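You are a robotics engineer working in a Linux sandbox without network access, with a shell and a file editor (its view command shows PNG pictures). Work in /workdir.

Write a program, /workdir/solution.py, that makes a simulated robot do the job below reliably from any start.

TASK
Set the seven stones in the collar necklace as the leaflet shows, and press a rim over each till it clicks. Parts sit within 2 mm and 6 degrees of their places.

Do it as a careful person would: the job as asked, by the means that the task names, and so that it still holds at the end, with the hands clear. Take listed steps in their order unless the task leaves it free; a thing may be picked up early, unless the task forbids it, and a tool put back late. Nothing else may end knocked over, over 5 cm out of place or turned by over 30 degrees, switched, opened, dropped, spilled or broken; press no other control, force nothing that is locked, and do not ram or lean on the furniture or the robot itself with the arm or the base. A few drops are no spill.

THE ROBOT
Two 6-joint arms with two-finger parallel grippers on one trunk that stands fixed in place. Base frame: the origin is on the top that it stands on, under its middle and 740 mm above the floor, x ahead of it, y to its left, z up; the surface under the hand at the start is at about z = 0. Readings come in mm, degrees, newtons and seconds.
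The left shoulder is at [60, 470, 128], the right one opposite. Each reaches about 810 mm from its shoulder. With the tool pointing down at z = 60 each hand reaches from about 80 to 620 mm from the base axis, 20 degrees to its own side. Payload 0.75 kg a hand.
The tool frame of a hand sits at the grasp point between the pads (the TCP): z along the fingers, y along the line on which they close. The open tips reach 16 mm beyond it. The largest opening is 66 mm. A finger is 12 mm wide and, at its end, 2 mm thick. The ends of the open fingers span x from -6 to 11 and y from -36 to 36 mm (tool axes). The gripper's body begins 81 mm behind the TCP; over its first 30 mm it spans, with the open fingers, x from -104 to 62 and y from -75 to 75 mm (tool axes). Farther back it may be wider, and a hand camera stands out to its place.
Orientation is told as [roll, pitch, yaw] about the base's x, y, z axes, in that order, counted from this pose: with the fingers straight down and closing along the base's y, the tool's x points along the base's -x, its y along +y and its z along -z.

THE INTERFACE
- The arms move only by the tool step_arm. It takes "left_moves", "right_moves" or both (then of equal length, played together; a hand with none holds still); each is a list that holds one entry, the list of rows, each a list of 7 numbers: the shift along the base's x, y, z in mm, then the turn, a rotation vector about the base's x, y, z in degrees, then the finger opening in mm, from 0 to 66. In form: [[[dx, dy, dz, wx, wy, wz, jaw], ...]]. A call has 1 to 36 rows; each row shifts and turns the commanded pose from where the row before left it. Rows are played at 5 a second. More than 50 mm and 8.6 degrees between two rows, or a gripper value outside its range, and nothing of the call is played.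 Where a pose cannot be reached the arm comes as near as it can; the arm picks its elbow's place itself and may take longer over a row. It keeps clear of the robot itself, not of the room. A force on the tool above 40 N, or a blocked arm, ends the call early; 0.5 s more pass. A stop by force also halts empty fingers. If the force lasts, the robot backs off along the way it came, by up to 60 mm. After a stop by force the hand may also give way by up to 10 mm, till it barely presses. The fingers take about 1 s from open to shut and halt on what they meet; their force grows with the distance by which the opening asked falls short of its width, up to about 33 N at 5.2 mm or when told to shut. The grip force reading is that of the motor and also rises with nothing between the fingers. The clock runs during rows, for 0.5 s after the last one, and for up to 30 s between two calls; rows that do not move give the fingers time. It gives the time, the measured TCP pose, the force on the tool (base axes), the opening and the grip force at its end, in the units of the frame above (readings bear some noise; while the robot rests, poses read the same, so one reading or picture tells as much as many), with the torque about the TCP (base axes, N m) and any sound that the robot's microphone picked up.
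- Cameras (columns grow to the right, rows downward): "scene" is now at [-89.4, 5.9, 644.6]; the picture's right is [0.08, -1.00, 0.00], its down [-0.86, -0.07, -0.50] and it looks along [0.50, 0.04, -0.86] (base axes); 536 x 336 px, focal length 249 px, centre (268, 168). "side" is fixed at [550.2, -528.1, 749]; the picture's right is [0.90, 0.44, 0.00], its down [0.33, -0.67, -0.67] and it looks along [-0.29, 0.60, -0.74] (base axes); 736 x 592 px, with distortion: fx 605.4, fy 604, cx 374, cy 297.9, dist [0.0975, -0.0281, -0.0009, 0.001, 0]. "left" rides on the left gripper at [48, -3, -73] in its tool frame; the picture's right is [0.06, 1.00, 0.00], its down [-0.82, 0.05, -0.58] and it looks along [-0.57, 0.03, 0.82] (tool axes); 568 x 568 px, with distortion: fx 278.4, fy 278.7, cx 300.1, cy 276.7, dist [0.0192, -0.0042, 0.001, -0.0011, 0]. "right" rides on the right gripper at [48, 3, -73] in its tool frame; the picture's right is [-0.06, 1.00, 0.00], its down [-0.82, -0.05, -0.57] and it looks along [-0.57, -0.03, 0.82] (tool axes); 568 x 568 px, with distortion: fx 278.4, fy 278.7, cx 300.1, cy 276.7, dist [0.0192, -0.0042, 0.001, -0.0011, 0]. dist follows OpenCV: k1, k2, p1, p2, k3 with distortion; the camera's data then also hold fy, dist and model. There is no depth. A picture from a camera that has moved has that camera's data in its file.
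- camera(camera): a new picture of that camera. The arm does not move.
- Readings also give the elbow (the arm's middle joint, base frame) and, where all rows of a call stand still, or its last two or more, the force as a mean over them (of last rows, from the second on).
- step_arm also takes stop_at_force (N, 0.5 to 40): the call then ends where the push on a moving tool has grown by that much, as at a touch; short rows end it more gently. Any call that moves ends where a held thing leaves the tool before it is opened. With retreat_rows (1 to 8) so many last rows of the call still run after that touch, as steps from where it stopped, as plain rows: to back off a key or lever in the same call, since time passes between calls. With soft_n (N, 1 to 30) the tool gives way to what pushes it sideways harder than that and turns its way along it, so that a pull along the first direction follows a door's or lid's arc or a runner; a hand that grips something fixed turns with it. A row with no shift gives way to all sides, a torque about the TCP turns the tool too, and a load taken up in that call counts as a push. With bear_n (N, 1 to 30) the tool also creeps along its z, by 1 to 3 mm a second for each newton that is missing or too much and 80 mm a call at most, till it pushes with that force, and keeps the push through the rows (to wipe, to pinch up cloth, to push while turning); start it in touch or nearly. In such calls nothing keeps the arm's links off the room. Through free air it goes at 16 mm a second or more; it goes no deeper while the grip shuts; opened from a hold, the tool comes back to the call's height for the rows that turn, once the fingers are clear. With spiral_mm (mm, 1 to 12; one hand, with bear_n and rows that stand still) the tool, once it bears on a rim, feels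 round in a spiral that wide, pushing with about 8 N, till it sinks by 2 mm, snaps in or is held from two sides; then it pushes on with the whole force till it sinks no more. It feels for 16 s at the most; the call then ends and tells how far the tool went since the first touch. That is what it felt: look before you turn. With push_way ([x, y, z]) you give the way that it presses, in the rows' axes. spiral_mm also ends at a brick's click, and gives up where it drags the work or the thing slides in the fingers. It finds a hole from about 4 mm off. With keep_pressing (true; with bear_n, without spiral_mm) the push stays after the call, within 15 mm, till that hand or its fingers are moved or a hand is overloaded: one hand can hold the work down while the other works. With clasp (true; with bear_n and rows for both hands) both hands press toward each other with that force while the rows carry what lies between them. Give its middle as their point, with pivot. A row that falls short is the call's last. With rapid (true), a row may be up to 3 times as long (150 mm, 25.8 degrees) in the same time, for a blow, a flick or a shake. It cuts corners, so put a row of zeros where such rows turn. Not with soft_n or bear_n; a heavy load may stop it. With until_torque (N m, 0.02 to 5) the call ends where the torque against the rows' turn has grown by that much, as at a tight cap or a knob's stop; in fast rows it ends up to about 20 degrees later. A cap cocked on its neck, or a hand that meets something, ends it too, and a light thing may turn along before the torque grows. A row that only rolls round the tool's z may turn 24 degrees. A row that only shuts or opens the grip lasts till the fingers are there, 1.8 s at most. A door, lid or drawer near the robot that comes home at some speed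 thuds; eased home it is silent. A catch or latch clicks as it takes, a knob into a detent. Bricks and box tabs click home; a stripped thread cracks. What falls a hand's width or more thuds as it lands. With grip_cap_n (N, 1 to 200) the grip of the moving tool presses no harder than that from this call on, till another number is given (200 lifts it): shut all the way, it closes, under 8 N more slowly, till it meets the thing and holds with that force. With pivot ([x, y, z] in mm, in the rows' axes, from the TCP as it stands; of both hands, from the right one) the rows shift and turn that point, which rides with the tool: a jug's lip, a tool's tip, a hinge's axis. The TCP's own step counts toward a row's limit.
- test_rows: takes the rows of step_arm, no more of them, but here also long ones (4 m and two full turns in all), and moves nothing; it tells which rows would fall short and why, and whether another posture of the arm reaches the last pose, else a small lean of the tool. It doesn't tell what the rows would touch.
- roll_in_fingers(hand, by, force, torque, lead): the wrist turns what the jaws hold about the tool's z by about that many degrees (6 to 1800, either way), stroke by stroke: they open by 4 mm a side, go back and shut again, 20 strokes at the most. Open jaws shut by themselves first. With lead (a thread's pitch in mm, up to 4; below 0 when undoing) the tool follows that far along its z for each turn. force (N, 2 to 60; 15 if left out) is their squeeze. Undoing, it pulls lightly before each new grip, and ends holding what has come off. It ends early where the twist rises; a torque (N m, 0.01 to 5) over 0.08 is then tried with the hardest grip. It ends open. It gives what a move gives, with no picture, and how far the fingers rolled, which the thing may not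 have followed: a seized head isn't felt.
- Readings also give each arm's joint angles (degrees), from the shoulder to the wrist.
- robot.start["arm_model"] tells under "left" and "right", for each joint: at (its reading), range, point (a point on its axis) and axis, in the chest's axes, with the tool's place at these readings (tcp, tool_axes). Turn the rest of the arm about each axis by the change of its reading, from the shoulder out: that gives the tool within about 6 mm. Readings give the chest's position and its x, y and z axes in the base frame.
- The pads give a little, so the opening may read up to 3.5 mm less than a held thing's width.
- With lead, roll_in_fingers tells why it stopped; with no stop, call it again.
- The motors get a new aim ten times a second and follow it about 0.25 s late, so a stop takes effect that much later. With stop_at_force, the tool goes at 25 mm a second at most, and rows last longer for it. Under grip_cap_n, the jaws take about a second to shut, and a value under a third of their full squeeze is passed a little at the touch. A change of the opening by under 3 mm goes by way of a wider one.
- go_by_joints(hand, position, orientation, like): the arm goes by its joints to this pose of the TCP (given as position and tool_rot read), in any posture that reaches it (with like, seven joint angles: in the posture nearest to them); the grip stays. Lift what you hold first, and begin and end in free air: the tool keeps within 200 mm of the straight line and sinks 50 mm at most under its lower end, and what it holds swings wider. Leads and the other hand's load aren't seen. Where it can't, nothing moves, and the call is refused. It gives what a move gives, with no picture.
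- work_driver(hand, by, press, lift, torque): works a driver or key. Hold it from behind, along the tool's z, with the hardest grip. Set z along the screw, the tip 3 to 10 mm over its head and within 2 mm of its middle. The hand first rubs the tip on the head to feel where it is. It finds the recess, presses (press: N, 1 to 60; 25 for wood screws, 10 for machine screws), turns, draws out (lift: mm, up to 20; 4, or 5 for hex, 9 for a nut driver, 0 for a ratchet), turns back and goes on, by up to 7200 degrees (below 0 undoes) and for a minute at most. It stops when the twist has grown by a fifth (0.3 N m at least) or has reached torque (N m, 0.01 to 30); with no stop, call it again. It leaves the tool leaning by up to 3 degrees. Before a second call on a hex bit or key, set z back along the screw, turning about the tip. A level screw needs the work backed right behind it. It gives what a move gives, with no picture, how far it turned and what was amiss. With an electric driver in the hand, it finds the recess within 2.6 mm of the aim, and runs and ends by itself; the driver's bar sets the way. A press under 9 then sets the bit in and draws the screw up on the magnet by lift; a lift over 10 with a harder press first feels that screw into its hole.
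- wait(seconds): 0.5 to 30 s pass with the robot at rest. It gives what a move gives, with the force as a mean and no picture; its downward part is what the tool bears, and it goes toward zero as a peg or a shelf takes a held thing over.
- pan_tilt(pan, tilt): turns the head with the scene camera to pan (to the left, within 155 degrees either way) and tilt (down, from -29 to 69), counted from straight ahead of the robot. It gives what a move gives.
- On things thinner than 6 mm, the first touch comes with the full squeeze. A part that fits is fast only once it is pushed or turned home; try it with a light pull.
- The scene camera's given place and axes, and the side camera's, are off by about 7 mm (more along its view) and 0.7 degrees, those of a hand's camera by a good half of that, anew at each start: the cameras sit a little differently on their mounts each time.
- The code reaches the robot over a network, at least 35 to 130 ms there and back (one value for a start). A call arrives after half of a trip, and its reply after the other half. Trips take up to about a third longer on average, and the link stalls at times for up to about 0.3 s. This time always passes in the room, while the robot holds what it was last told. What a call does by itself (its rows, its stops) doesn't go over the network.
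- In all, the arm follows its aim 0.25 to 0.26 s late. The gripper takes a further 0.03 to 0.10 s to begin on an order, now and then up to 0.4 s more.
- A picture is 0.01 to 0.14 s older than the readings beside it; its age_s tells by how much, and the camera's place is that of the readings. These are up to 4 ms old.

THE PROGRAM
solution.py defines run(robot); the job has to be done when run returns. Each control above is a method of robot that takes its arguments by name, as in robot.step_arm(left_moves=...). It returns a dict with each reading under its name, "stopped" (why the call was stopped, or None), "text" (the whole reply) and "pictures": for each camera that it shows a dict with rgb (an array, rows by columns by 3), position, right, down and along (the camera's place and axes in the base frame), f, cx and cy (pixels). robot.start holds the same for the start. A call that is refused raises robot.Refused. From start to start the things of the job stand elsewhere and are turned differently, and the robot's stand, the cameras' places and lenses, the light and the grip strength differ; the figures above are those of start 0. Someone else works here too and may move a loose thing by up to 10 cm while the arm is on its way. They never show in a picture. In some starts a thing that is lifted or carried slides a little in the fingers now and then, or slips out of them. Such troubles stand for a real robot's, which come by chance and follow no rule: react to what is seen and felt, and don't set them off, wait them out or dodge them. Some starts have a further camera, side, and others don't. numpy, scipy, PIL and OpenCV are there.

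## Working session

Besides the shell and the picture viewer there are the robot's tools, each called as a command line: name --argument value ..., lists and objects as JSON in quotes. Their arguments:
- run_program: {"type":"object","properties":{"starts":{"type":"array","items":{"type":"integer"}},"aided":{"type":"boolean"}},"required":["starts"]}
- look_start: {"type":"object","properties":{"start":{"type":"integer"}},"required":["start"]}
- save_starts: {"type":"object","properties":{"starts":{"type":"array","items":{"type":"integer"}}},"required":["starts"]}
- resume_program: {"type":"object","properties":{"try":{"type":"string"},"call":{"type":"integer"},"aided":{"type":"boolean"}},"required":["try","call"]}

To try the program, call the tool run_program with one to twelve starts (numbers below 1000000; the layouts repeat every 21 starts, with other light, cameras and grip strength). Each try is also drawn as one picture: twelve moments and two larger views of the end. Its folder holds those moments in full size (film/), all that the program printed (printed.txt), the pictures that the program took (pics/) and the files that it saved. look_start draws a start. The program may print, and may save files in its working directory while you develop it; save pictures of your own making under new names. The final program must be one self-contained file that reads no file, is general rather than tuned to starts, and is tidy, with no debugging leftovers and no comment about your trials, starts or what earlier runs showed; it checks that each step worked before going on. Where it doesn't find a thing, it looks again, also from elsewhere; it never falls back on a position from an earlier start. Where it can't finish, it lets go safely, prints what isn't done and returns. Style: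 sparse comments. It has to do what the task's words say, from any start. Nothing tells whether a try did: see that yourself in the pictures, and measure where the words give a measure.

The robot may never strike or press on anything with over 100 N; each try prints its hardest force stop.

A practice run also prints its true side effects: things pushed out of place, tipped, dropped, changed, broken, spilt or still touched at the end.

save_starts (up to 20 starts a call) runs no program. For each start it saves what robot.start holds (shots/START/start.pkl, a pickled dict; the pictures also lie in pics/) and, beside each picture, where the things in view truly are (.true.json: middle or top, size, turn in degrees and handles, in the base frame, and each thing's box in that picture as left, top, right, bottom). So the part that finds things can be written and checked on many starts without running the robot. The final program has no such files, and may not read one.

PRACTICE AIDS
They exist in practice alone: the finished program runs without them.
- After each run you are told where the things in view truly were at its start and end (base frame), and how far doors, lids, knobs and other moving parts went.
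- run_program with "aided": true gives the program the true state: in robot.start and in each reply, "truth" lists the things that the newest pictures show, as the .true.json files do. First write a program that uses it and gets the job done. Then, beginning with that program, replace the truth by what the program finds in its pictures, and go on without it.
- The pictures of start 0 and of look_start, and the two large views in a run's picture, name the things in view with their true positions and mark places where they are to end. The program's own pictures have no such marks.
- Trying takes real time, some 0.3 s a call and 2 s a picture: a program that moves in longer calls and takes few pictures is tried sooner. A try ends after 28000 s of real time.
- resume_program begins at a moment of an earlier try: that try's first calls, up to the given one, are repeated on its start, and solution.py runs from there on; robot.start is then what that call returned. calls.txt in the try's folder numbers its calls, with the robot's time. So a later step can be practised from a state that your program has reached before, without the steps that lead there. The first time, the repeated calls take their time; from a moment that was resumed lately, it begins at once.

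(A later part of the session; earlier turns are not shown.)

```bash
cd /workdir && ls && wc -l src/*.py && cat src/a_geo.py src/b_edge.py
```

```text
P.json
P.pkl
__pycache__
a1.py
a2.py
a3.py
a4.py
a5.py
a6.py
a7.py
ba.py
ba2.py
dev.py
e2.py
e3.py
e4.py
f1.py
f2.py
f3.py
inhand.pkl
kin.py
lessons.pkl
lib.py
mk.sh
mont.py
pics
plot.py
runs
seqs.pkl
shots
solution.py
src
src_v1
start0
starts.pkl
t1.py
t10.py
t11.py
t12.py
t13.py
t2.py
t20.py
t21.py
t22.py
t23.py
t24.py
t25.py
t26.py
t27.py
t28.py
t29.py
t3.py
t30.py
t31.py
t32.py
t33.py
t4.py
t5.py
t6.py
t7.py
t8.py
t9.py
tab.py
x1.py
x2.py
x3.py
  151 src/a_geo.py
  235 src/b_edge.py
  173 src/c_bench.py
  360 src/d_hand.py
  225 src/e_job.py
   81 src/z_dev.py
 1225 total
"""Sets the seven stones of the collar necklace and presses a rim over each.

Every hand picture is matched to a model of the work board. That tells where the
fingertips truly are, and the soft arms are steered by it. Lengths are in mm, in
the work frame: base axes turned with the board, origin on the table under the block.
"""
import copy
import re

import cv2
import numpy as np
from scipy.linalg import block_diag
from scipy.ndimage import gaussian_filter1d
from scipy.spatial.transform import Rotation

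DEG = np.pi / 180
UP = np.array([0., 0., 1.])
DOWN = np.diag([-1., 1., -1.])

# Boxes: x from, x to, y from, y to, top.
BOARD = (-105, 185, -300, 300, 8)
MAT = (-101, 181, -296, 296, 8)
BLOCK = (-95, 95, -107.5, 107.5, 32.5)
RAILS = [(x - 6.25, x + 6.25, *ys, 16.2) for x in (-35, 55) for ys in ((120.3, 291.7), (-291.7, -120.3))]
LEAFLET_FOOT = 205

COLLAR_MIDDLE = np.array([12., 0.])
CUP_ANGLES = np.array([66.5, 46.5, 25, 0, -25, -46.5, -66.5]) * DEG
CUPS = COLLAR_MIDDLE + 86 * np.c_[-np.cos(CUP_ANGLES), np.sin(CUP_ANGLES)]
PLATE, RIM_SEAT, CUP_FLOOR, CUP_WALL = 36.9, 37.3, 37.8, 40.36
RIM_LIP = 4.1

STONES = ['lapis', 'moonstone', 'carnelian', 'turquoise', 'carnelian', 'moonstone', 'lapis']
RIMS = ['small rim', 'small rim', 'medium rim', 'large rim', 'medium rim', 'small rim', 'small rim']
LEAFLET_STEPS = [(STONES, (3, 2, 4)), (STONES, (1, 5)), (STONES, (0, 6)), (RIMS, (3, 2, 4)), (RIMS, (1, 5, 0, 6))]
RADIUS = {'turquoise': 15, 'carnelian': 12.5, 'moonstone': 10, 'lapis': 10,
          'large rim': 18, 'medium rim': 15.5, 'small rim': 13}
HEIGHT = {'turquoise': 12, 'carnelian': 12, 'moonstone': 11, 'lapis': 11,
          'large rim': 8, 'medium rim': 8, 'small rim': 8}

CARRY = 66
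REACH = 571
LEVEL = 3 * DEG
LOOKOUTS = [(-70, 200, 0), (-70, 60, 0), (40, 160, -150), (-10, 300, 50), (60, 330, -80)]
STIFFNESS = np.array([460, 233, 460, 500, 500, 500]) * 1e3


def turn(v):
    return cv2.Rodrigues(np.asarray(v, float))[0]


def turn_of(R):
    return Rotation.from_matrix(R).as_rotvec()


def norm(v):
    return np.linalg.norm(v, axis=-1)


def soft(x):
    return 1 / (1 + np.exp(-np.clip(x, -30, 30)))


def is_rim(kind):
    return kind in RIMS


def inside(box, p, margin=0):
    x, y = p[..., 0], p[..., 1]
    return (x > box[0] - margin) & (x < box[1] + margin) & (y > box[2] - margin) & (y < box[3] + margin)


def ground(p):
    """Height of the surface under the places p."""
    z = np.zeros(np.shape(p)[:-1])
    for box in (BOARD, *RAILS, BLOCK):
        z = np.where(inside(box, p), box[4], z)
    return z


def profile(kind):
    """Radius and height along the side of a part."""
    r, h = RADIUS[kind], HEIGHT[kind]
    if is_rim(kind):
        return np.array([[r - .4, 0], [r - .8, h - 1.5], [r - .9, h]])
    a = np.linspace(0, np.pi / 2, 10)
    return np.r_[[[r - .5, 0]], np.c_[(r + .1) * np.cos(a) ** 2, 4 + (h - 5) * np.sin(a)]]


class View:
    """A picture with its camera."""

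    def __init__(self, picture):
        self.rgb = picture['rgb'].astype(np.float32)
        self.f = np.array([picture['f'], picture.get('fy', picture['f'])])
        self.centre = np.array([picture['cx'], picture['cy']])
        self.dist = np.array(picture.get('dist', np.zeros(5)), float)
        self.p = np.array(picture['position'], float)
        self.R = Rotation.from_matrix(np.c_[picture['right'], picture['down'], picture['along']]).as_matrix()
        self.free = np.ones(self.rgb.shape[:2], np.uint8)

    def placed(self, p, R):
        view = copy.copy(self)
        view.p, view.R = p, R
        return view

    def distort(self, u):
        x, y = u[..., 0], u[..., 1]
        k1, k2, p1, p2, k3 = self.dist
        r = np.minimum(x * x + y * y, 3)
        g = 1 + r * (k1 + r * (k2 + r * k3))
        return np.stack([x * g + 2 * p1 * x * y + p2 * (r + 2 * x * x),
                         y * g + 2 * p2 * x * y + p1 * (r + 2 * y * y)], -1)

    def project(self, X):
        X = (X - self.p) @ self.R
        u = np.clip(X[..., :2] / np.maximum(X[..., 2:], 1e-3), -8, 8)
        return self.distort(u) * self.f + self.centre

    def on_plane(self, uv, z):
        u = goal = (uv - self.centre) / self.f
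        for _ in range(6):
            u = u + goal - self.distort(u)
        ray = np.concatenate([u, np.ones_like(u[..., :1])], -1) @ self.R.T
        return self.p + ray * ((z - self.p[2]) / ray[..., 2])[..., None]

    def sees(self, uv, border=5):
        rows, columns = self.free.shape
        u, v = np.round(uv[..., 0]).astype(int), np.round(uv[..., 1]).astype(int)
        within = (u >= border) & (u < columns - border) & (v >= border) & (v < rows - border)
        return within & (self.free[np.clip(v, 0, rows - 1), np.clip(u, 0, columns - 1)] > 0)

    def without(self, solids):
        """The same view with the pixels of these convex point sets ruled out."""
        view = copy.copy(self)
        view.free = self.free.copy()
        for X in solids:
            if ((X - self.p) @ self.R[:, 2]).min() > 5:
                hull = cv2.convexHull(np.round(self.project(X)).astype(np.int32))
                cv2.fillConvexPoly(view.free, hull, 0)
                cv2.polylines(view.free, [hull], True, 0, 5)
        return view


def sample(image, uv):
    flat = uv.reshape(-1, 2).astype(np.float32)
    grid = np.pad(flat, ((0, -len(flat) % 256), (0, 0))).reshape(-1, 256, 2)
    values = cv2.remap(image, grid, None, cv2.INTER_LINEAR, borderMode=cv2.BORDER_REPLICATE)
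    return values.reshape(-1, *image.shape[2:])[:len(flat)].reshape(uv.shape[:-1] + image.shape[2:])


# An edge set is (points, tangents, outward directions, looks).

def join(edge_sets):
    return tuple(np.concatenate(column) for column in zip(*edge_sets))


def subset(edges, keep):
    return tuple(column[keep] for column in edges)


def line_edges(a, b, outward, count, look):
    a, b = np.array(a, float), np.array(b, float)
    along = (np.arange(count)[:, None] + .5) / count
    return (a + along * (b - a), np.tile((b - a) / norm(b - a), (count, 1)),
            np.tile(outward, (count, 1)), np.full(count, look))


def box_edges(box, eye, rounding=0., sign=1):
    """Where a box meets the green mat, seen from the eye."""
    sets = []
    for axis in (0, 1):
        lo, hi = box[2 - 2 * axis] + 2 + rounding, box[3 - 2 * axis] - 2 - rounding
        for side, level in zip((-1, 1), box[2 * axis:2 * axis + 2]):
            ahead = side * (eye[axis] - level)
            z = MAT[4] if ahead > 0 else box[4]
            slant = np.arctan2(abs(ahead), eye[2] - z)
            a, outward = np.zeros(3), np.zeros(3)
            a[axis] = level - side * rounding * (1 - np.cos(slant))
            a[2] = z + np.sign(ahead) * rounding * (1 - np.sin(slant))
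            b = a.copy()
            a[1 - axis], b[1 - axis], outward[axis] = lo, hi, side * sign
            sets.append(line_edges(a, b, outward, max(3, int((hi - lo) / 4.5)), 'mat'))
    return join(sets)


def compass(count):
    a = np.arange(count) * 2 * np.pi / count
    return np.c_[np.cos(a), np.sin(a), 0 * a]


def round_edges(side, eye, look, count, hole=False):
    """The outline of a round thing with this side profile about the z axis, or of a hole in it."""
    out = compass(count)
    to_eye = eye - out * side[0, 0] - UP * side[:, 1].mean()
    extent = side[:, 0] - ((out * to_eye).sum(1) / to_eye[:, 2])[:, None] * side[:, 1]
    corner = side[extent.argmin(1) if hole else extent.argmax(1)]
    return out * corner[:, :1] + UP * corner[:, 1:], np.cross(UP, out), -out if hole else out, np.full(count, look)


def finger_edges(opening):
    """The outline of both fingertips, in tool axes from the middle between them."""
    sets = []
    for side in (1, -1):
        for a, b, outward, count in (((-12.9, 2.1, -22), (-5.3, 0, -1), (-1, -1, 0), 14),
                                     ((-4.2, -.1, 0), (4.2, -.1, 0), (0, -1, 0), 8),
                                     ((5.3, 2.82, -2), (9.3, 11.45, -22), (1, 0, 0), 14)):
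            a, b = ((np.add(p, (0, opening / 2, 0))) * (1, side, 1) for p in (a, b))
            sets.append(line_edges(a, b, np.multiply(outward, (1, side, 1)), count, 'finger'))
    return join(sets)


def finger_solids(opening):
    corners = np.array([(-4.9, -.1, 0), (4.9, -.1, 0), (4.9, 2, 0), (-28, 6.5, -64), (-28, 30, -64),
                        (17, 6.5, -60), (18, 28, -60)]) + (0, opening / 2, 0)
    return [corners, corners * (1, -1, 1)]


def gripper_points(opening):
    """Points on the open fingers and at the lower corners of the gripper's body."""
    fingers = [(x, side * (opening / 2 + y), -h) for h in (0, 3, 7, 12, 18, 26, 36) for side in (1, -1)
               for x in (-5 - .36 * h, 0, 5 + .2 * h) for y in (0, 2 + .43 * h)]
    return np.array(fingers + [(x, y, -95) for x in (-104, 62) for y in (-75, 75)] + [(70, 0, -65)])


def chroma(c):
    """Red and blue against green, as logarithms."""
    c = np.log(c + 6)
    return c[..., 0] - c[..., 1], c[..., 2] - c[..., 1]


def glare(c):
    return soft((c.min(-1) - 180) / 10)


def likeness(kind, c):
    red, blue = chroma(c)
    if kind == 'carnelian':
        return soft((red - .62) / .08)
    if kind == 'lapis':
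        return soft((blue - .3) / .08) * soft((.05 - red) / .05)
    if kind == 'turquoise':
        return soft((-red - .5) / .06) * soft((blue + .2) / .04)
    if kind == 'moonstone':
        return soft((.13 - abs(red)) / .03) * soft((blue + .18) / .03) * soft((c.min(-1) - 85) / 10)
    return np.maximum(soft((-blue - .47) / .04), glare(c))


def tint(kind, c):
    """A measure of colour that is higher on this kind of stone than on what lies round it."""
    red, blue = chroma(c)
    return {'carnelian': red, 'lapis': blue, 'turquoise': blue / 2 - red,
            'moonstone': blue / 2 + np.log(c[..., 2] + 6) / 2}[kind]


def edge_likeness(look, deep, a, b):
    """How well the colours deep inside, just inside (a) and outside (b) suit an edge with this look."""
    (red_a, blue_a), (red_b, blue_b) = chroma(a), chroma(b)
    if look == 'mat':
        return soft((-red_b - .06) / .03) * soft((red_a - .08) / .03)
    if look == 'gold':
        return np.maximum(soft((blue_b - blue_a - .12) / .05), glare(a) * soft(((a - b).sum(-1) - 60) / 15))
    if look == 'floor':
        return soft((red_b - red_a - .024) / .016) * soft((-blue_b - .5) / .1 + 4 * glare(a))
    if look == 'finger':
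        return soft((b.max(-1) - a.max(-1) - 15) / 5) * soft((110 - a.max(-1)) / 10)
    inner = np.maximum(tint(look, deep), tint(look, a))
    return soft((inner - tint(look, b) - .15) / .05) * soft((.75 - likeness(look, b)) / .1)


def edge_candidates(view, uv, normal, looks, span):
    """The best few edges along each normal: their offsets in pixels and their merit."""
    t = np.arange(-span - 4, span + 4.01, .5)
    across = np.c_[-normal[:, 1], normal[:, 0]][:, None]
    at = uv[:, None] + normal[:, None] * t[:, None]
    colours = sum(sample(view.rgb, at + s * across) for s in (-1.2, 0, 1.2)) / 3
    step = 2 * norm(gaussian_filter1d(colours, 1.4, axis=1, order=1))[:, 8:-8]
    colours = gaussian_filter1d(colours, 1., axis=1)
    deep, a, b = colours[:, :-16], colours[:, 4:-12], colours[:, 12:-4]
    contrast = step / (norm(a + b) / 2 + 25)
    peak = np.zeros(step.shape, bool)
    peak[:, 1:-1] = (step[:, 1:-1] > step[:, :-2]) & (step[:, 1:-1] >= step[:, 2:])
    peak &= (contrast > .015) & view.sees(at[:, 8:-8], 2)
    merit = np.zeros(step.shape)
    for look in set(looks):
        these = peak & (looks == look)[:, None]
        merit[these] = edge_likeness(look, deep[these], a[these], b[these])
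    merit *= contrast / (contrast + .03)
    shift = np.zeros(step.shape)
    bend = np.maximum(2 * step[:, 1:-1] - step[:, 2:] - step[:, :-2], 1e-6)
    shift[:, 1:-1] = np.clip(.25 * (step[:, 2:] - step[:, :-2]) / bend, -.5, .5)
    best = np.argsort(-merit, axis=1)[:, :4]
    return np.take_along_axis(t[8:-8] + shift, best, 1), np.take_along_axis(merit, best, 1)


class Match:
    """Fits edges to a picture. Each unknown moves the points along one of the modes (points, 3, unknowns)."""

    def __init__(self, view, edges, spread, modes=np.eye(3)):
        self.modes = np.broadcast_to(modes, (len(edges[0]), 3, len(spread)))
        self.shift = np.zeros(len(spread))
        self.knowledge = np.zeros_like(spread)
        self.weights = np.zeros(0)
        self.hits = self.share = 0
        prior = np.linalg.inv(spread)
        for stage in range(3):
            uv, normal, J, looks = self.linearise(view, edges)
            if len(uv) < 8:
                self.hits = self.share = 0
                return
            blur = np.sqrt(np.percentile(((J @ spread) * J).sum(1), 80))
            span = (int(np.clip(3 * blur + 3, 4, 60)), int(np.clip(blur, 4, 12)), 3)[stage]
            self.offsets, self.merit = edge_candidates(view, uv, normal, looks, span)
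            self.offsets += (J @ self.shift)[:, None]
            if stage == 0:
                tries = np.random.default_rng(0).normal(size=(800, len(spread))) @ np.linalg.cholesky(spread).T
                tries[0] = 0
                width = max(1.2, blur * (.3 if len(spread) > 3 else .15))
                tries = tries[np.argsort(-self.score(tries, J, prior, width))[:4]]
                widths = np.geomspace(width, max(1., blur / 12), 10)
            else:
                tries = [self.shift]
                widths = np.r_[np.geomspace(span / 3, .7, 6), .7, .7]
            tries = np.array([self.settle(d, J, prior, widths) for d in tries])
            self.shift = tries[self.score(tries, J, prior, widths[-1]).argmax()]
        self.uv, self.looks = uv, looks
        self.knowledge = J.T @ (J * self.weights[:, None])
        self.hits = int((self.weights > .4).sum())
        self.share = self.hits / len(uv)

    def linearise(self, view, edges):
        X = edges[0] + self.modes @ self.shift
        uv = view.project(X)
        X, uv, modes, tangent, outward, looks = subset((X, uv, self.modes, *edges[1:]), view.sees(uv))
        slopes = np.stack([view.project(X + e * .01) - uv for e in np.eye(3)], -1) * 100
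        along = np.einsum('nij,nj->ni', slopes, tangent)
        normal = np.c_[along[:, 1], -along[:, 0]] / (norm(along)[:, None] + 1e-9)
        J = np.einsum('ni,nij->nj', normal, slopes)
        sign = np.sign((J * outward).sum(1))[:, None]
        return uv, normal * sign, np.einsum('ni,nik->nk', J * sign, modes), looks

    def nearness(self, expected, width):
        return self.merit * np.exp(-.5 * ((self.offsets - expected[..., None]) / width) ** 2)

    def score(self, tries, J, prior, width):
        fit = np.log1p(5 * self.nearness(tries @ J.T, width).sum(-1)).sum(-1)
        return fit - .5 * ((tries @ prior) * tries).sum(1)

    def settle(self, d, J, prior, widths):
        for width in widths:
            w = self.nearness(J @ d, width)
            w /= w.sum(1, keepdims=True) + .15
            self.weights = w.sum(1)
            d = np.linalg.solve(J.T @ (J * self.weights[:, None]) + prior * 2 * width ** 2,
                                J.T @ (w * self.offsets).sum(1))
        return d


def turning_modes(X, centre, axes):
    return np.stack([np.cross(axis, X - centre) for axis in axes], -1)


def locate_board(view):
    """Place and yaw of the board in the base frame, from its green mat; with the share of it that was seen."""
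    cell = 4.
    xs, ys = np.arange(-100, 800, cell), np.arange(-650, 650, cell)
    uv = view.project(np.stack([*np.meshgrid(xs, ys, indexing='ij'), np.full((len(xs), len(ys)), MAT[4])], -1))
    colours = sample(view.rgb, uv)
    red, blue = chroma(colours)
    green = soft((-red - .06) / .04) * soft((-blue + .02) / .04)
    evidence = ((1.3 * green - .3 * soft((colours.max(-1) - 80) / 10) * (1 - green)) * view.sees(uv, 1))
    span = np.arange(-360, 360.1, cell)
    grid = np.stack(np.meshgrid(span, span, indexing='ij'), -1)
    padded = np.pad(evidence, len(span) // 2).astype(np.float32)
    best = (-np.inf, None, None)
    for yaw in np.arange(-30, 30.1, 1.5) * DEG:
        p = grid @ turn(UP * yaw)[:2, :2]
        pattern = np.where(inside(MAT, p), 1., np.where(inside(MAT, p, 40), -1., 0.))
        pattern[inside(BLOCK, p)] = -1
        scores = cv2.matchTemplate(padded, pattern.astype(np.float32), cv2.TM_CCORR) / (pattern > 0).sum()
        i, j = np.unravel_index(scores.argmax(), scores.shape)
        if scores[i, j] > best[0]:
            best = (scores[i, j], np.array([xs[i], ys[j], 0.]), yaw)
    return best
```

```bash
cd /workdir && cat src/c_bench.py
```

```text
class Part:
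    """A stone or a rim, given by the middle of its foot and its axes."""

    def __init__(self, kind, foot, axes=np.eye(3)):
        self.kind, self.foot, self.axes = kind, np.array(foot, float), axes
        self.radius = RADIUS[kind]
        self.tilt = np.arccos(min(1, axes[2, 2]))

    def placed(self, X):
        return X @ self.axes.T + self.foot

    def solid(self):
        side = profile(self.kind)
        return self.placed((compass(16)[:, None] * side[:, :1] + UP * side[:, 1:]).reshape(-1, 3))

    def edges(self, eye):
        eye, h = (eye - self.foot) @ self.axes, HEIGHT[self.kind]
        if is_rim(self.kind):
            side = profile(self.kind)
            outline = round_edges(side, eye, 'gold', 48)
            edges = join([subset(outline, outline[0][:, 2] < h / 2), round_edges(side[1:], eye, 'gold', 48),
                          round_edges(np.array([[self.radius - RIM_LIP, h]]), eye, 'gold', 48, True)])
        else:
            edges = round_edges(profile(self.kind), eye, self.kind, 64)
        return self.placed(edges[0]), edges[1] @ self.axes.T, edges[2] @ self.axes.T, edges[3]

    def colour_fit(self, view):
        """How well the picture's colours on its top suit its kind."""
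        r, h = self.radius, HEIGHT[self.kind]
        rings = [(r - 2.5, h)] if is_rim(self.kind) else [(r * .25, h - 1.5), (r * .55, h - 3)]
        uv = view.project(self.placed(np.concatenate([compass(24) * radius + UP * z for radius, z in rings])))
        uv = uv[view.sees(uv)]
        return likeness(self.kind, sample(view.rgb, uv)).mean() if len(uv) > 10 else 0

    def fitted(self, view, spread):
        """The part shifted level to where the picture shows it, and the share of its outline that was seen."""
        match = Match(view, self.edges(view.p), np.eye(2) * spread ** 2, np.eye(3)[:, :2])
        return Part(self.kind, self.foot + (*match.shift, 0), self.axes), match.share * (match.hits >= 14)


class Bench:
    """What is known of the board: where the block has slid to, what the cups hold, and the loose parts."""

    def __init__(self):
        self.block = np.zeros(3)
        self.block_spread = np.zeros((3, 3))
        self.filled = [0] * len(CUPS)
        self.loose = []
        self.touch_block()

    def touch_block(self):
        self.block_spread = self.block_spread + np.diag([1, 1, .5 * DEG]) ** 2

    def block_pose(self):
        return np.r_[self.block[:2], 0], turn(UP * self.block[2])

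    def seat(self, i, kind):
        p, R = self.block_pose()
        return R @ np.r_[CUPS[i], RIM_SEAT if is_rim(kind) else CUP_FLOOR] + p

    def height(self, places, ignored=None):
        """Height of what lies under these places."""
        p, R = self.block_pose()
        xy = places[..., :2]
        on_block = (xy - p[:2]) @ R[:2, :2]
        z = np.clip(4 * (xy[..., 0] - LEAFLET_FOOT), 0, 250)
        for box in (BOARD, *RAILS):
            z = np.where(inside(box, xy), box[4], z)
        z = np.where(inside(BLOCK, on_block), BLOCK[4], z)
        z = np.where((abs(norm(on_block - COLLAR_MIDDLE) - 86) < 7) & (on_block[..., 0] < 0), PLATE, z)
        for cup, stone, filled in zip(CUPS, STONES, self.filled):
            out = norm(on_block - cup) - RADIUS[stone]
            z = np.where(out < 2.7, RIM_SEAT + 8 if filled == 2 else PLATE, z)
            z = np.where(out < 1.2, np.maximum(z, CUP_WALL), z)
            z = np.where(out < .4, CUP_FLOOR + (np.clip(4 - out, 0, 11) if filled else 0), z)
        for part in self.loose:
            if part is not ignored:
                z = np.where(norm(xy - part.foot[:2]) < part.radius, part.foot[2] + HEIGHT[part.kind], z)
        return z

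    def resting(self, kind, place, ignored=None):
        """The part as it would lie at this place: flat, or leaning on an edge."""
        radii = np.linspace(.9 if is_rim(kind) else .05, .95, 10) * RADIUS[kind]
        under = (compass(40)[:, None] * radii[:, None]).reshape(-1, 3)
        slopes = (np.linspace(0, .7, 29)[:, None, None] * compass(16)).reshape(-1, 3)
        lifts = (self.height(under + place, ignored) - slopes @ under.T).max(1)
        best = np.argmin(lifts + .5 * norm(slopes))
        slope = norm(slopes[best])
        lean = np.cross(slopes[best], UP) * np.arctan(slope) / (slope + 1e-9)
        return Part(kind, [*place[:2], lifts[best]], turn(lean))

    def room(self, tips, R, opening, ignored=None):
        """How far (up to 5 mm) the gripper could shift sideways from this pose without touching anything."""
        margins = np.arange(6)
        probes = (gripper_points(opening) @ R.T + tips)[:, None, None] + margins[:, None, None] * compass(8)
        touched = (self.height(probes, ignored) > probes[..., 2] - .3).any((0, 2))
        return margins[touched].min(initial=6) - 1

    def collar_edges(self, eye):
        sets = [box_edges(BLOCK, eye, 3.5)]
        for cup, stone, rim, filled in zip(CUPS, STONES, RIMS, self.filled):
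            r, foot = RADIUS[stone], np.r_[cup, 0]
            side = [[r + 2.72, PLATE], [r + 1.14, CUP_WALL]]
            if filled == 2:
                side = np.r_[side, profile(rim) + (0, RIM_SEAT)]
            flange = round_edges(np.array(side), eye - foot, 'gold', 40)
            radial = np.r_[cup - COLLAR_MIDDLE, 0] / 86
            rounds = [subset(flange, abs(flange[2] @ radial) > 10.2 / (r + 3))]
            if filled == 0:
                wall = np.array([[r + .27, CUP_FLOOR], [r + .4, CUP_WALL - .3]])
                X, tangent, inward, looks = round_edges(wall, eye - foot, 'floor', 40, True)
                rounds.append((X, tangent, -inward, looks))
            sets += [(X + foot, *rest) for X, *rest in rounds]
        return join(sets)

    def landmarks(self, eye):
        """The edges of board and block, and how they move with the camera (6 modes) and the block (3)."""
        on_mat = join([box_edges(MAT, eye, sign=-1)] + [box_edges(rail, eye) for rail in RAILS])
        X = on_mat[0]
        hidden = np.zeros(len(X), bool)
        for z in (19, 25, BLOCK[4]):
            hidden |= inside(BLOCK, X + (eye - X) * ((z - X[:, 2]) / (eye[2] - X[:, 2]))[:, None], 1)
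        p, R = self.block_pose()
        X, tangent, outward, looks = self.collar_edges((eye - p) @ R)
        edges = join([(X @ R.T + p, tangent @ R.T, outward @ R.T, looks), subset(on_mat, ~hidden)])
        modes = np.zeros((len(edges[0]), 3, 9))
        modes[:, :, :3] = np.eye(3)
        modes[:, :, 3:6] = turning_modes(edges[0], eye, np.eye(3))
        modes[:len(X), :2, 6:8] = np.eye(2)
        modes[:len(X), :, 8:] = turning_modes(edges[0][:len(X)], p, [UP])
        return edges, modes

    def measure(self, view, kind, place, spread, ignored=None):
        """Fits a part of this kind that lies near the place. Gives it with the quality of the fit."""
        for doubt in (spread, 1.):
            part, share = self.resting(kind, place, ignored).fitted(view, doubt)
            place = part.foot
        return part, share * min(1, 2 * part.colour_fit(view))

    def spots_like(self, view, kinds):
        """Places whose colours look like one of these kinds of part."""
        cell = 2.
        xs, ys = np.arange(-300, LEAFLET_FOOT - 5, cell), view.p[1] + np.arange(-360, 360, cell)
        grid = np.stack([*np.meshgrid(xs, ys, indexing='ij'), np.zeros((len(xs), len(ys)))], -1)
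        radii = norm(np.stack(np.mgrid[-15:16, -15:16], -1)) * cell
        likes = {kind: (likeness(kind, view.rgb) * view.free).astype(np.float32) for kind in kinds}
        for level in (0, MAT[4], RAILS[0][4], BLOCK[4]):
            points = grid + UP * (level + 6)
            uv = view.project(points)
            usable = view.sees(uv) & (norm(points - view.p) < 1.9 * (view.p[2] - level))
            near_level = cv2.dilate(np.uint8(ground(grid) == level), np.ones((5, 5))) > 0
            for kind in kinds:
                r = RADIUS[kind]
                body = (radii < r - .5) & (radii > (r - 4.5 if is_rim(kind) else -1))
                around = (abs(radii - r - 6) < 2.5) | (radii < (r - 7 if is_rim(kind) else 0))
                kernel = np.float32(body / body.sum() - around / around.sum())
                score = cv2.filter2D(sample(likes[kind], uv) * usable, -1, kernel)
                peaks = (score > .25) & (score == cv2.dilate(score, np.ones((9, 9)))) & near_level
                for i, j in np.argwhere(peaks):
                    yield kind, grid[i, j]

    def survey(self, view, kinds):
        """Notes the loose parts of these kinds that the picture shows."""
        known, self.loose, fits = self.loose, [], []
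        for kind, place in self.spots_like(view, set(kinds) | set(RIMS if any(map(is_rim, kinds)) else ())):
            if all(norm(self.seat(i, kind)[:2] - place[:2]) > 16 for i in range(len(CUPS))):
                fits.append(self.measure(view, kind, place, 3.))
        found = [part for part, quality in sorted(fits, key=lambda fit: -fit[1]) if quality > .45]
        for part in found + known:
            if all(norm(part.foot[:2] - other.foot[:2]) > 14 for other in self.loose):
                self.loose.append(part)
```

```bash
cd /workdir && cat src/d_hand.py
```

```text
class Trouble(Exception):
    """A step did not work."""


class Dropped(Trouble):
    def __init__(self, part):
        super().__init__(f'the {part.kind} slipped out of the fingers')
        self.part = part


class Chain:
    """An arm's kinematics as its motors tell them, in the base frame."""
    JOINTS = [0, 1, 3, 4, 5, 6]

    def __init__(self, start, name):
        model = start['arm_model'][name]
        chest, axes = np.array(start['chest position']), np.array(start['chest axes'])
        self.rest = np.array(model['at'])[self.JOINTS] * DEG
        self.points = np.array(model['point'])[self.JOINTS] @ axes + chest
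        self.axes = np.array(model['axis'])[self.JOINTS] @ axes
        self.axes /= norm(self.axes)[:, None]
        self.tcp = np.array(model['tcp']) @ axes + chest
        self.tool = Rotation.from_matrix((np.array(model['tool_axes']) @ axes).T).as_matrix()

    def pose(self, q):
        """Position, orientation and Jacobian of the tool."""
        R, t, axes, points = np.eye(3), np.zeros(3), np.zeros((6, 3)), np.zeros((6, 3))
        for i, (axis, point, angle) in enumerate(zip(self.axes, self.points, q - self.rest)):
            axes[i], points[i] = R @ axis, R @ point + t
            step = turn(axis * angle)
            t, R = R @ (point - step @ point) + t, R @ step
        p = R @ self.tcp + t
        return p, R @ self.tool, np.r_[np.cross(axes, p - points).T, axes.T]


def solve(pose, p, R, q):
    """Joint angles near q at which the function pose gives p and R, or None."""
    for _ in range(40):
        now_p, now_R, J = pose(q)
        step = np.linalg.lstsq(J, np.r_[p - now_p, turn_of(R @ now_R.T)], rcond=None)[0]
        q = q + step * min(1, .25 / (abs(step).max() + 1e-12))
        if abs(step).max() < 2e-5:
            return q
    return None


def upright(yaw):
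    return turn(UP * yaw) @ DOWN


class Friction:
    """Learns by how much each motor's aim has to lead its joint."""
    # Unknowns: dead bands, sag of the joints, sag of the shoulder by reach, offset of the commanded pose.
    BANDS = np.array([.11, 1.12, .37, .08, .17, .09]) * DEG
    TYPICAL = np.r_[BANDS, np.array([0, -1.57, -.27, 0, -.06, 0, 1.31, -2.45]) * DEG, 0, 0, -8, 0, 0, 0]
    DOUBT = np.r_[.07 * BANDS + .02 * DEG, np.array([.06, .25, .12, .04, .1, .08, .2, .35]) * DEG,
                  2, 2, 4, DEG, DEG, .2 * DEG]
    SCATTER = np.array([.03, .1, .04, .09, .09, .11]) * DEG
    COMMAND, COMMAND_SHIFT = slice(14, 20), slice(14, 17)

    def __init__(self, chain, q):
        self.chain = chain
        self.values, self.spread = self.TYPICAL.copy(), np.diag(self.DOUBT ** 2)
        self.update(self.terms(q, 0), -self.lead(q), np.diag(self.BANDS / 2 + .1 * DEG) ** 2)

    def terms(self, q, way):
        _, R, J = self.chain.pose(q)
        sag, inverse = np.zeros((6, 2)), np.linalg.inv(J)
        sag[1] = J[2, 1:3] / 300
        return np.c_[np.eye(6) * way, np.eye(6), sag, inverse[:, :3], inverse[:, 3:] @ R]

    def lead(self, q, way=0):
        return self.terms(q, way) @ self.values

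    def update(self, terms, misses, noise):
        link = self.spread @ terms.T
        surprise = misses @ np.linalg.solve(terms @ link + noise, misses)
        gain = link @ np.linalg.inv((terms @ link + noise) * max(1, surprise / 20))
        self.values += gain @ misses
        self.spread -= gain @ link.T

    def learn(self, start, goal, way, q):
        self.spread[self.COMMAND_SHIFT, self.COMMAND_SHIFT] += np.eye(3) * .15 ** 2
        moved = (abs(way) > .9) | (abs(q - start) > .08 * DEG)
        terms = self.terms(goal, way)[moved]
        jitter = .55 * terms[:, self.COMMAND_SHIFT]
        self.update(terms, (goal - q)[moved], np.diag(self.SCATTER[moved] ** 2) + jitter @ jitter.T)

    def command_reset(self):
        self.values[self.COMMAND] = self.spread[self.COMMAND] = self.spread[:, self.COMMAND] = 0
        self.spread[6:12, 6:12] += np.diag(self.DOUBT[6:12] ** 2)
        self.spread[self.COMMAND, self.COMMAND] = np.diag(self.DOUBT[self.COMMAND] / 3) ** 2


class Hand:
    """One arm. It learns from its camera where its fingertips truly are."""
    TIPS = np.array([4.2, 0, 14.3])
    # Unknowns: joint offsets, sag, local joint errors, tip shift and turn, board shift and turn.
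    LOCAL = slice(12, 18)
    DOUBT = np.r_[np.full(6, 1.5 * DEG), np.full(6, .8 * DEG), np.full(6, .1 * DEG),
                  [4, 4, 4], np.full(3, .5 * DEG), [10, 10, 3], .2 * DEG, .2 * DEG, 1.5 * DEG]

    def __init__(self, robot, name, origin, yaw):
        self.robot, self.name, self.side = robot, name, 1 if name == 'left' else -1
        self.origin, self.axes = origin, turn(UP * yaw)
        self.chain = Chain(robot.start, name)
        p, R = self.tool_reading(robot.start)
        view = View(robot.start['pictures'][name])
        self.lens, self.lens_axes = R.T @ (view.p - p), R.T @ view.R
        self.lens_from_tips = self.lens - self.TIPS
        self.gain = np.ones(3, np.float32)
        self.q = solve(self.chain.pose, p, R, self.chain.rest)
        self.aim = self.q.copy()
        self.friction = Friction(self.chain, self.q)
        self.lesson = None
        self.opening = self.jaw = robot.start[name + '_opening']
        self.errors = np.zeros(len(self.DOUBT))
        self.spread = np.diag(self.DOUBT ** 2)
        self.reading, self.reading_bias = p, np.zeros(3)
        self.held, self.clicked = None, False

    def tool_reading(self, reply):
        R = Rotation.from_euler('xyz', reply[self.name + '_tool_rot'], degrees=True).as_matrix() @ DOWN
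        return np.array(reply[self.name + '_position'], float), R

    def pose(self, q, errors=None):
        """Where the fingertips truly are at these motor angles, with the Jacobian."""
        e = self.errors if errors is None else errors
        lever = self.chain.pose(q)[2][2] / 500
        p, R, J = self.chain.pose(q + e[:6] + e[6:12] * lever + e[self.LOCAL])
        reach = R @ (self.TIPS + e[18:21])
        to_work = turn(e[27:]) @ self.axes.T
        J = np.r_[to_work @ (J[:3] + np.cross(J[3:].T, reach).T), to_work @ J[3:]]
        return to_work @ (p + reach - self.origin) + e[24:27], to_work @ R @ turn(e[21:24]), J

    @property
    def tips(self):
        return self.pose(self.q)[0]

    @property
    def tool(self):
        return self.pose(self.q)[1]

    @property
    def yaw(self):
        forward, middle = -self.tool[:, 0], -40 * DEG * self.side
        return (np.arctan2(forward[1], forward[0]) - middle + np.pi) % (2 * np.pi) - np.pi + middle

    @property
    def anchored(self):
        """Whether it holds a rim that has clicked home, and so has to stay where it is."""
        return self.held is not None and self.clicked

    def distance(self, place):
        """How far out from the shoulder a place lies."""
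        return norm((self.axes @ place + self.origin - self.chain.points[0])[:2])

    def load(self):
        """The held part, where it is now."""
        p, R, _ = self.pose(self.q)
        return Part(self.held.kind, R @ self.held.foot + p, R @ self.held.axes)

    def hold(self, part):
        p, R, _ = self.pose(self.q)
        self.held, self.clicked = Part(part.kind, R.T @ (part.foot - p), R.T @ part.axes), False

    def moved_to(self, q):
        kept = np.exp(-norm(q - self.q) / (12 * DEG))
        self.errors[self.LOCAL] *= kept
        self.spread[self.LOCAL] *= kept
        self.spread[:, self.LOCAL] *= kept
        self.spread[self.LOCAL, self.LOCAL] += np.diag(self.DOUBT[self.LOCAL] ** 2 * (1.1 - kept ** 2))
        self.q = q

    def learn(self):
        if self.lesson:
            self.friction.learn(*self.lesson, self.q)
        self.lesson = None

    def listen(self, reply):
        for sound in re.findall(r'\b(snap|pop)\b', reply['text']):
            self.clicked = sound == 'snap'
        return reply

    def play(self, aims, jaws=None):
        """Sends the motors through these joint aims, one a row."""
        self.learn()
        rows = []
        p, R, _ = self.chain.pose(self.aim)
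        for i, aim in enumerate(aims):
            next_p, next_R, _ = self.chain.pose(aim)
            shift, twist = next_p - p, turn_of(next_R @ R.T) / DEG
            pieces = int(max(norm(shift) / 48, norm(twist) / 8.4)) + 1
            self.jaw = self.jaw if jaws is None else float(np.clip(jaws[i], 0, 66))
            rows += [[*(shift / pieces).tolist(), *(twist / pieces).tolist(), self.jaw]] * pieces
            p, R = next_p, next_R
        self.aim = aims[-1]
        for first in range(0, len(rows), 36):
            reply = self.listen(self.robot.step_arm(**{self.name + '_moves': [rows[first:first + 36]]}))
            self.opening = reply[self.name + '_opening']
            self.reading, R = self.tool_reading(reply)
            self.moved_to(solve(self.chain.pose, self.reading - self.reading_bias, R, self.q))
            stopped = reply['stopped'] or 'commanded pose is now' in reply['text']
            if stopped:
                self.aim = self.q.copy()
                self.friction.command_reset()
            if self.held and (self.opening < 2 * self.held.radius - 5 or 'left the tool' in reply['text']):
                raise Dropped(self.load())
            if stopped:
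                raise Trouble(f'the {self.name} arm was stopped: {reply["stopped"]}')

    def follow(self, path, jaw=None, learn=True):
        """Leads each joint along the path by its friction, then lets it rest in the middle of its dead band."""
        if self.anchored:
            return
        self.learn()
        start, way, aims = self.q, np.zeros(6), []
        for q, step in zip(path, np.diff([start, *path], axis=0)):
            way = np.clip(way + step / (.02 * DEG), -1, 1)
            aims.append(q + self.friction.lead(q, way))
        aims += [aims[-1]] * 3 + [path[-1] + self.friction.lead(path[-1])]
        self.play(aims, None if jaw is None else [jaw] * len(aims))
        self.lesson = (start, path[-1], way) if learn else None

    def go(self, *legs, jaw=None):
        """Moves upright along straight legs, each given as its end place and yaw."""
        path, q = [], self.q
        p0, yaw0 = self.tips, self.yaw
        lean = turn_of(self.tool @ upright(yaw0).T)
        for p1, yaw1 in legs:
            length = norm(p1 - p0)
            count = int(max(length / 24, abs(yaw1 - yaw0) / (5.2 * DEG), np.sqrt(length) / 1.5)) + 1
            for s in (1 - np.cos(np.arange(1, count + 1) / count * np.pi)) / 2:
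                q = solve(self.pose, p0 + s * (p1 - p0), turn(lean * (1 - s)) @ upright(yaw0 + s * (yaw1 - yaw0)), q)
                if q is None:
                    raise Trouble(f'the {self.name} hand cannot reach {np.round(p1)}')
                path.append(q)
            p0, yaw0, lean = p1, yaw1, np.zeros(3)
        self.follow(path, jaw)

    def travel(self, place, yaw, jaw=None):
        """Goes up, across and down to a place."""
        tips, legs = self.tips, []
        if tips[2] < CARRY - 3:
            legs.append((np.r_[tips[:2], CARRY], self.yaw))
        legs.append((np.r_[place[:2], max(place[2], CARRY)], yaw))
        if place[2] < CARRY:
            legs.append((place, yaw))
        self.go(*legs, jaw=jaw)

    def nudge(self, place, learn=True):
        """A short, exact move by shoulder and wrist alone, which leans the hand a little."""
        p, _, J = self.pose(self.q)
        step = np.zeros(6)
        step[[1, 3, 4]] = np.linalg.solve(J[:3, [1, 3, 4]], place - p)
        step[abs(step) < .03 * DEG] = 0
        count = int(norm(place - p) / 2) + 1
        self.follow([self.q + step * (i + 1) / count for i in range(count)], learn=learn)

    def settle(self, place, across, height):
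        """Brings the fingertips within these tolerances of a place."""
        for slack in np.linspace(1, 3, 10):
            miss = place - self.tips
            level = abs(miss[2]) < height * slack
            if self.anchored or level and norm(miss[:2]) < across * slack:
                return
            if norm(miss[:2]) > 3 or norm(self.tool[:2, 2]) > 1.6 * DEG:
                self.go((place, self.yaw))
            else:
                self.nudge(place - UP * miss[2] * level)
        raise Trouble(f'the {self.name} hand does not settle')

    def press(self, force):
        """Pushes straight down with about this force, then eases off."""
        levers = -self.pose(self.q)[2][2]
        lead = self.friction.lead(self.q, np.sign(levers) * (abs(levers) > 100))
        aim = self.q + lead + levers * force / STIFFNESS
        self.play([(self.aim + aim) / 2] + [aim] * 3)
        self.play([self.q + self.friction.lead(self.q)] * 2)

    def grip(self, *jaws):
        self.play([self.aim] * len(jaws), jaws)

    def release(self):
        width, self.held = self.opening, None
        self.grip(width - .5, width + 2.5, width + 5.5, width + 8, width + 8)

    def camera_pose(self, errors=None):
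        p, R, _ = self.pose(self.q, errors)
        return p + R @ self.lens_from_tips, R @ self.lens_axes

    def picture(self):
        """A new picture, placed where the camera is believed to be, with the fingers ruled out."""
        view = View(self.listen(self.robot.camera(camera=self.name))['pictures'][self.name])
        view.rgb *= self.gain
        R = view.R @ self.lens_axes.T
        p = view.p - R @ self.lens
        self.reading_bias += np.clip(.5 * (self.reading - p - self.reading_bias), -.5, .5)
        self.moved_to(solve(self.chain.pose, p, R, self.q))
        p, R, _ = self.pose(self.q)
        return view.placed(*self.camera_pose()).without(s @ R.T + p for s in finger_solids(self.opening))

    def locate(self, view, bench):
        """Corrects the believed poses of hand and block by a picture. Tells whether it matched."""
        p, R = self.camera_pose()
        slopes = []
        for change in np.diag(self.DOUBT * 1e-3):
            next_p, next_R = self.camera_pose(self.errors + change)
            slopes.append(np.r_[p - next_p, turn_of(R @ next_R.T)] / change.max())
        link = self.spread @ np.array(slopes)
        spread = np.array(slopes).T @ link
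        gain = link @ np.linalg.inv(spread)
        if self.held:
            view = view.without([self.load().solid()])
        errors, block = self.errors.copy(), bench.block
        for width in (2., .1):
            view = view.placed(*self.camera_pose(errors))
            edges, modes = bench.landmarks(view.p)
            doubt = block_diag(spread * width + np.diag(np.repeat([.3, .1 * DEG], 3)) ** 2, bench.block_spread)
            match = Match(view, edges, doubt, modes)
            if match.hits < 25 or match.share < .22:
                bench.block = block
                return False
            errors += gain @ match.shift[:6]
            bench.block = bench.block + match.shift[6:]
            if norm(match.shift[:3]) < 3 and norm(match.shift[3:6]) < DEG:
                break
        after = np.linalg.inv(np.linalg.inv(block_diag(spread, bench.block_spread)) + match.knowledge / 2)
        self.errors, bench.block_spread = errors, after[6:, 6:]
        self.spread = self.spread - gain @ (spread - after[:6, :6]) @ gain.T
        return True

    def balance_colours(self, view):
        x, y = np.meshgrid(np.linspace(-90, 170, 40), np.linspace(-285, 285, 80))
        p = np.stack([x, y, np.full(x.shape, MAT[4])], -1)
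        uv = view.project(p[(ground(p) == MAT[4]) & ~inside(BLOCK, p, 25)])
        red, blue = chroma(sample(view.rgb, uv[view.sees(uv)]))
        if len(red) > 50:
            self.gain *= np.exp([-.26 - np.median(red), 0, -.24 - np.median(blue)]).astype(np.float32)

    def find_fingers(self):
        """Measures where the camera sits on the gripper, from the fingertips at two openings."""
        found, lens, spread = [], self.lens_from_tips, 4.5
        for jaw in (48, 22):
            self.grip(*[jaw] * 5)
            view = self.picture().placed(lens, self.lens_axes)
            view.free[:] = 1
            for _ in range(2):
                match = Match(view, finger_edges(self.opening), np.eye(3) * spread ** 2)
                view.p, spread = view.p - match.shift, 1.
            if match.share < .6:
                return False
            lens = view.p
            found.append(lens)
        if norm(found[0] - found[1]) > 1.2:
            return False
        lens = .7 * found[0] + .3 * found[1]
        self.errors[18:21] -= lens - self.lens_from_tips
        self.lens_from_tips = lens
        return True
```

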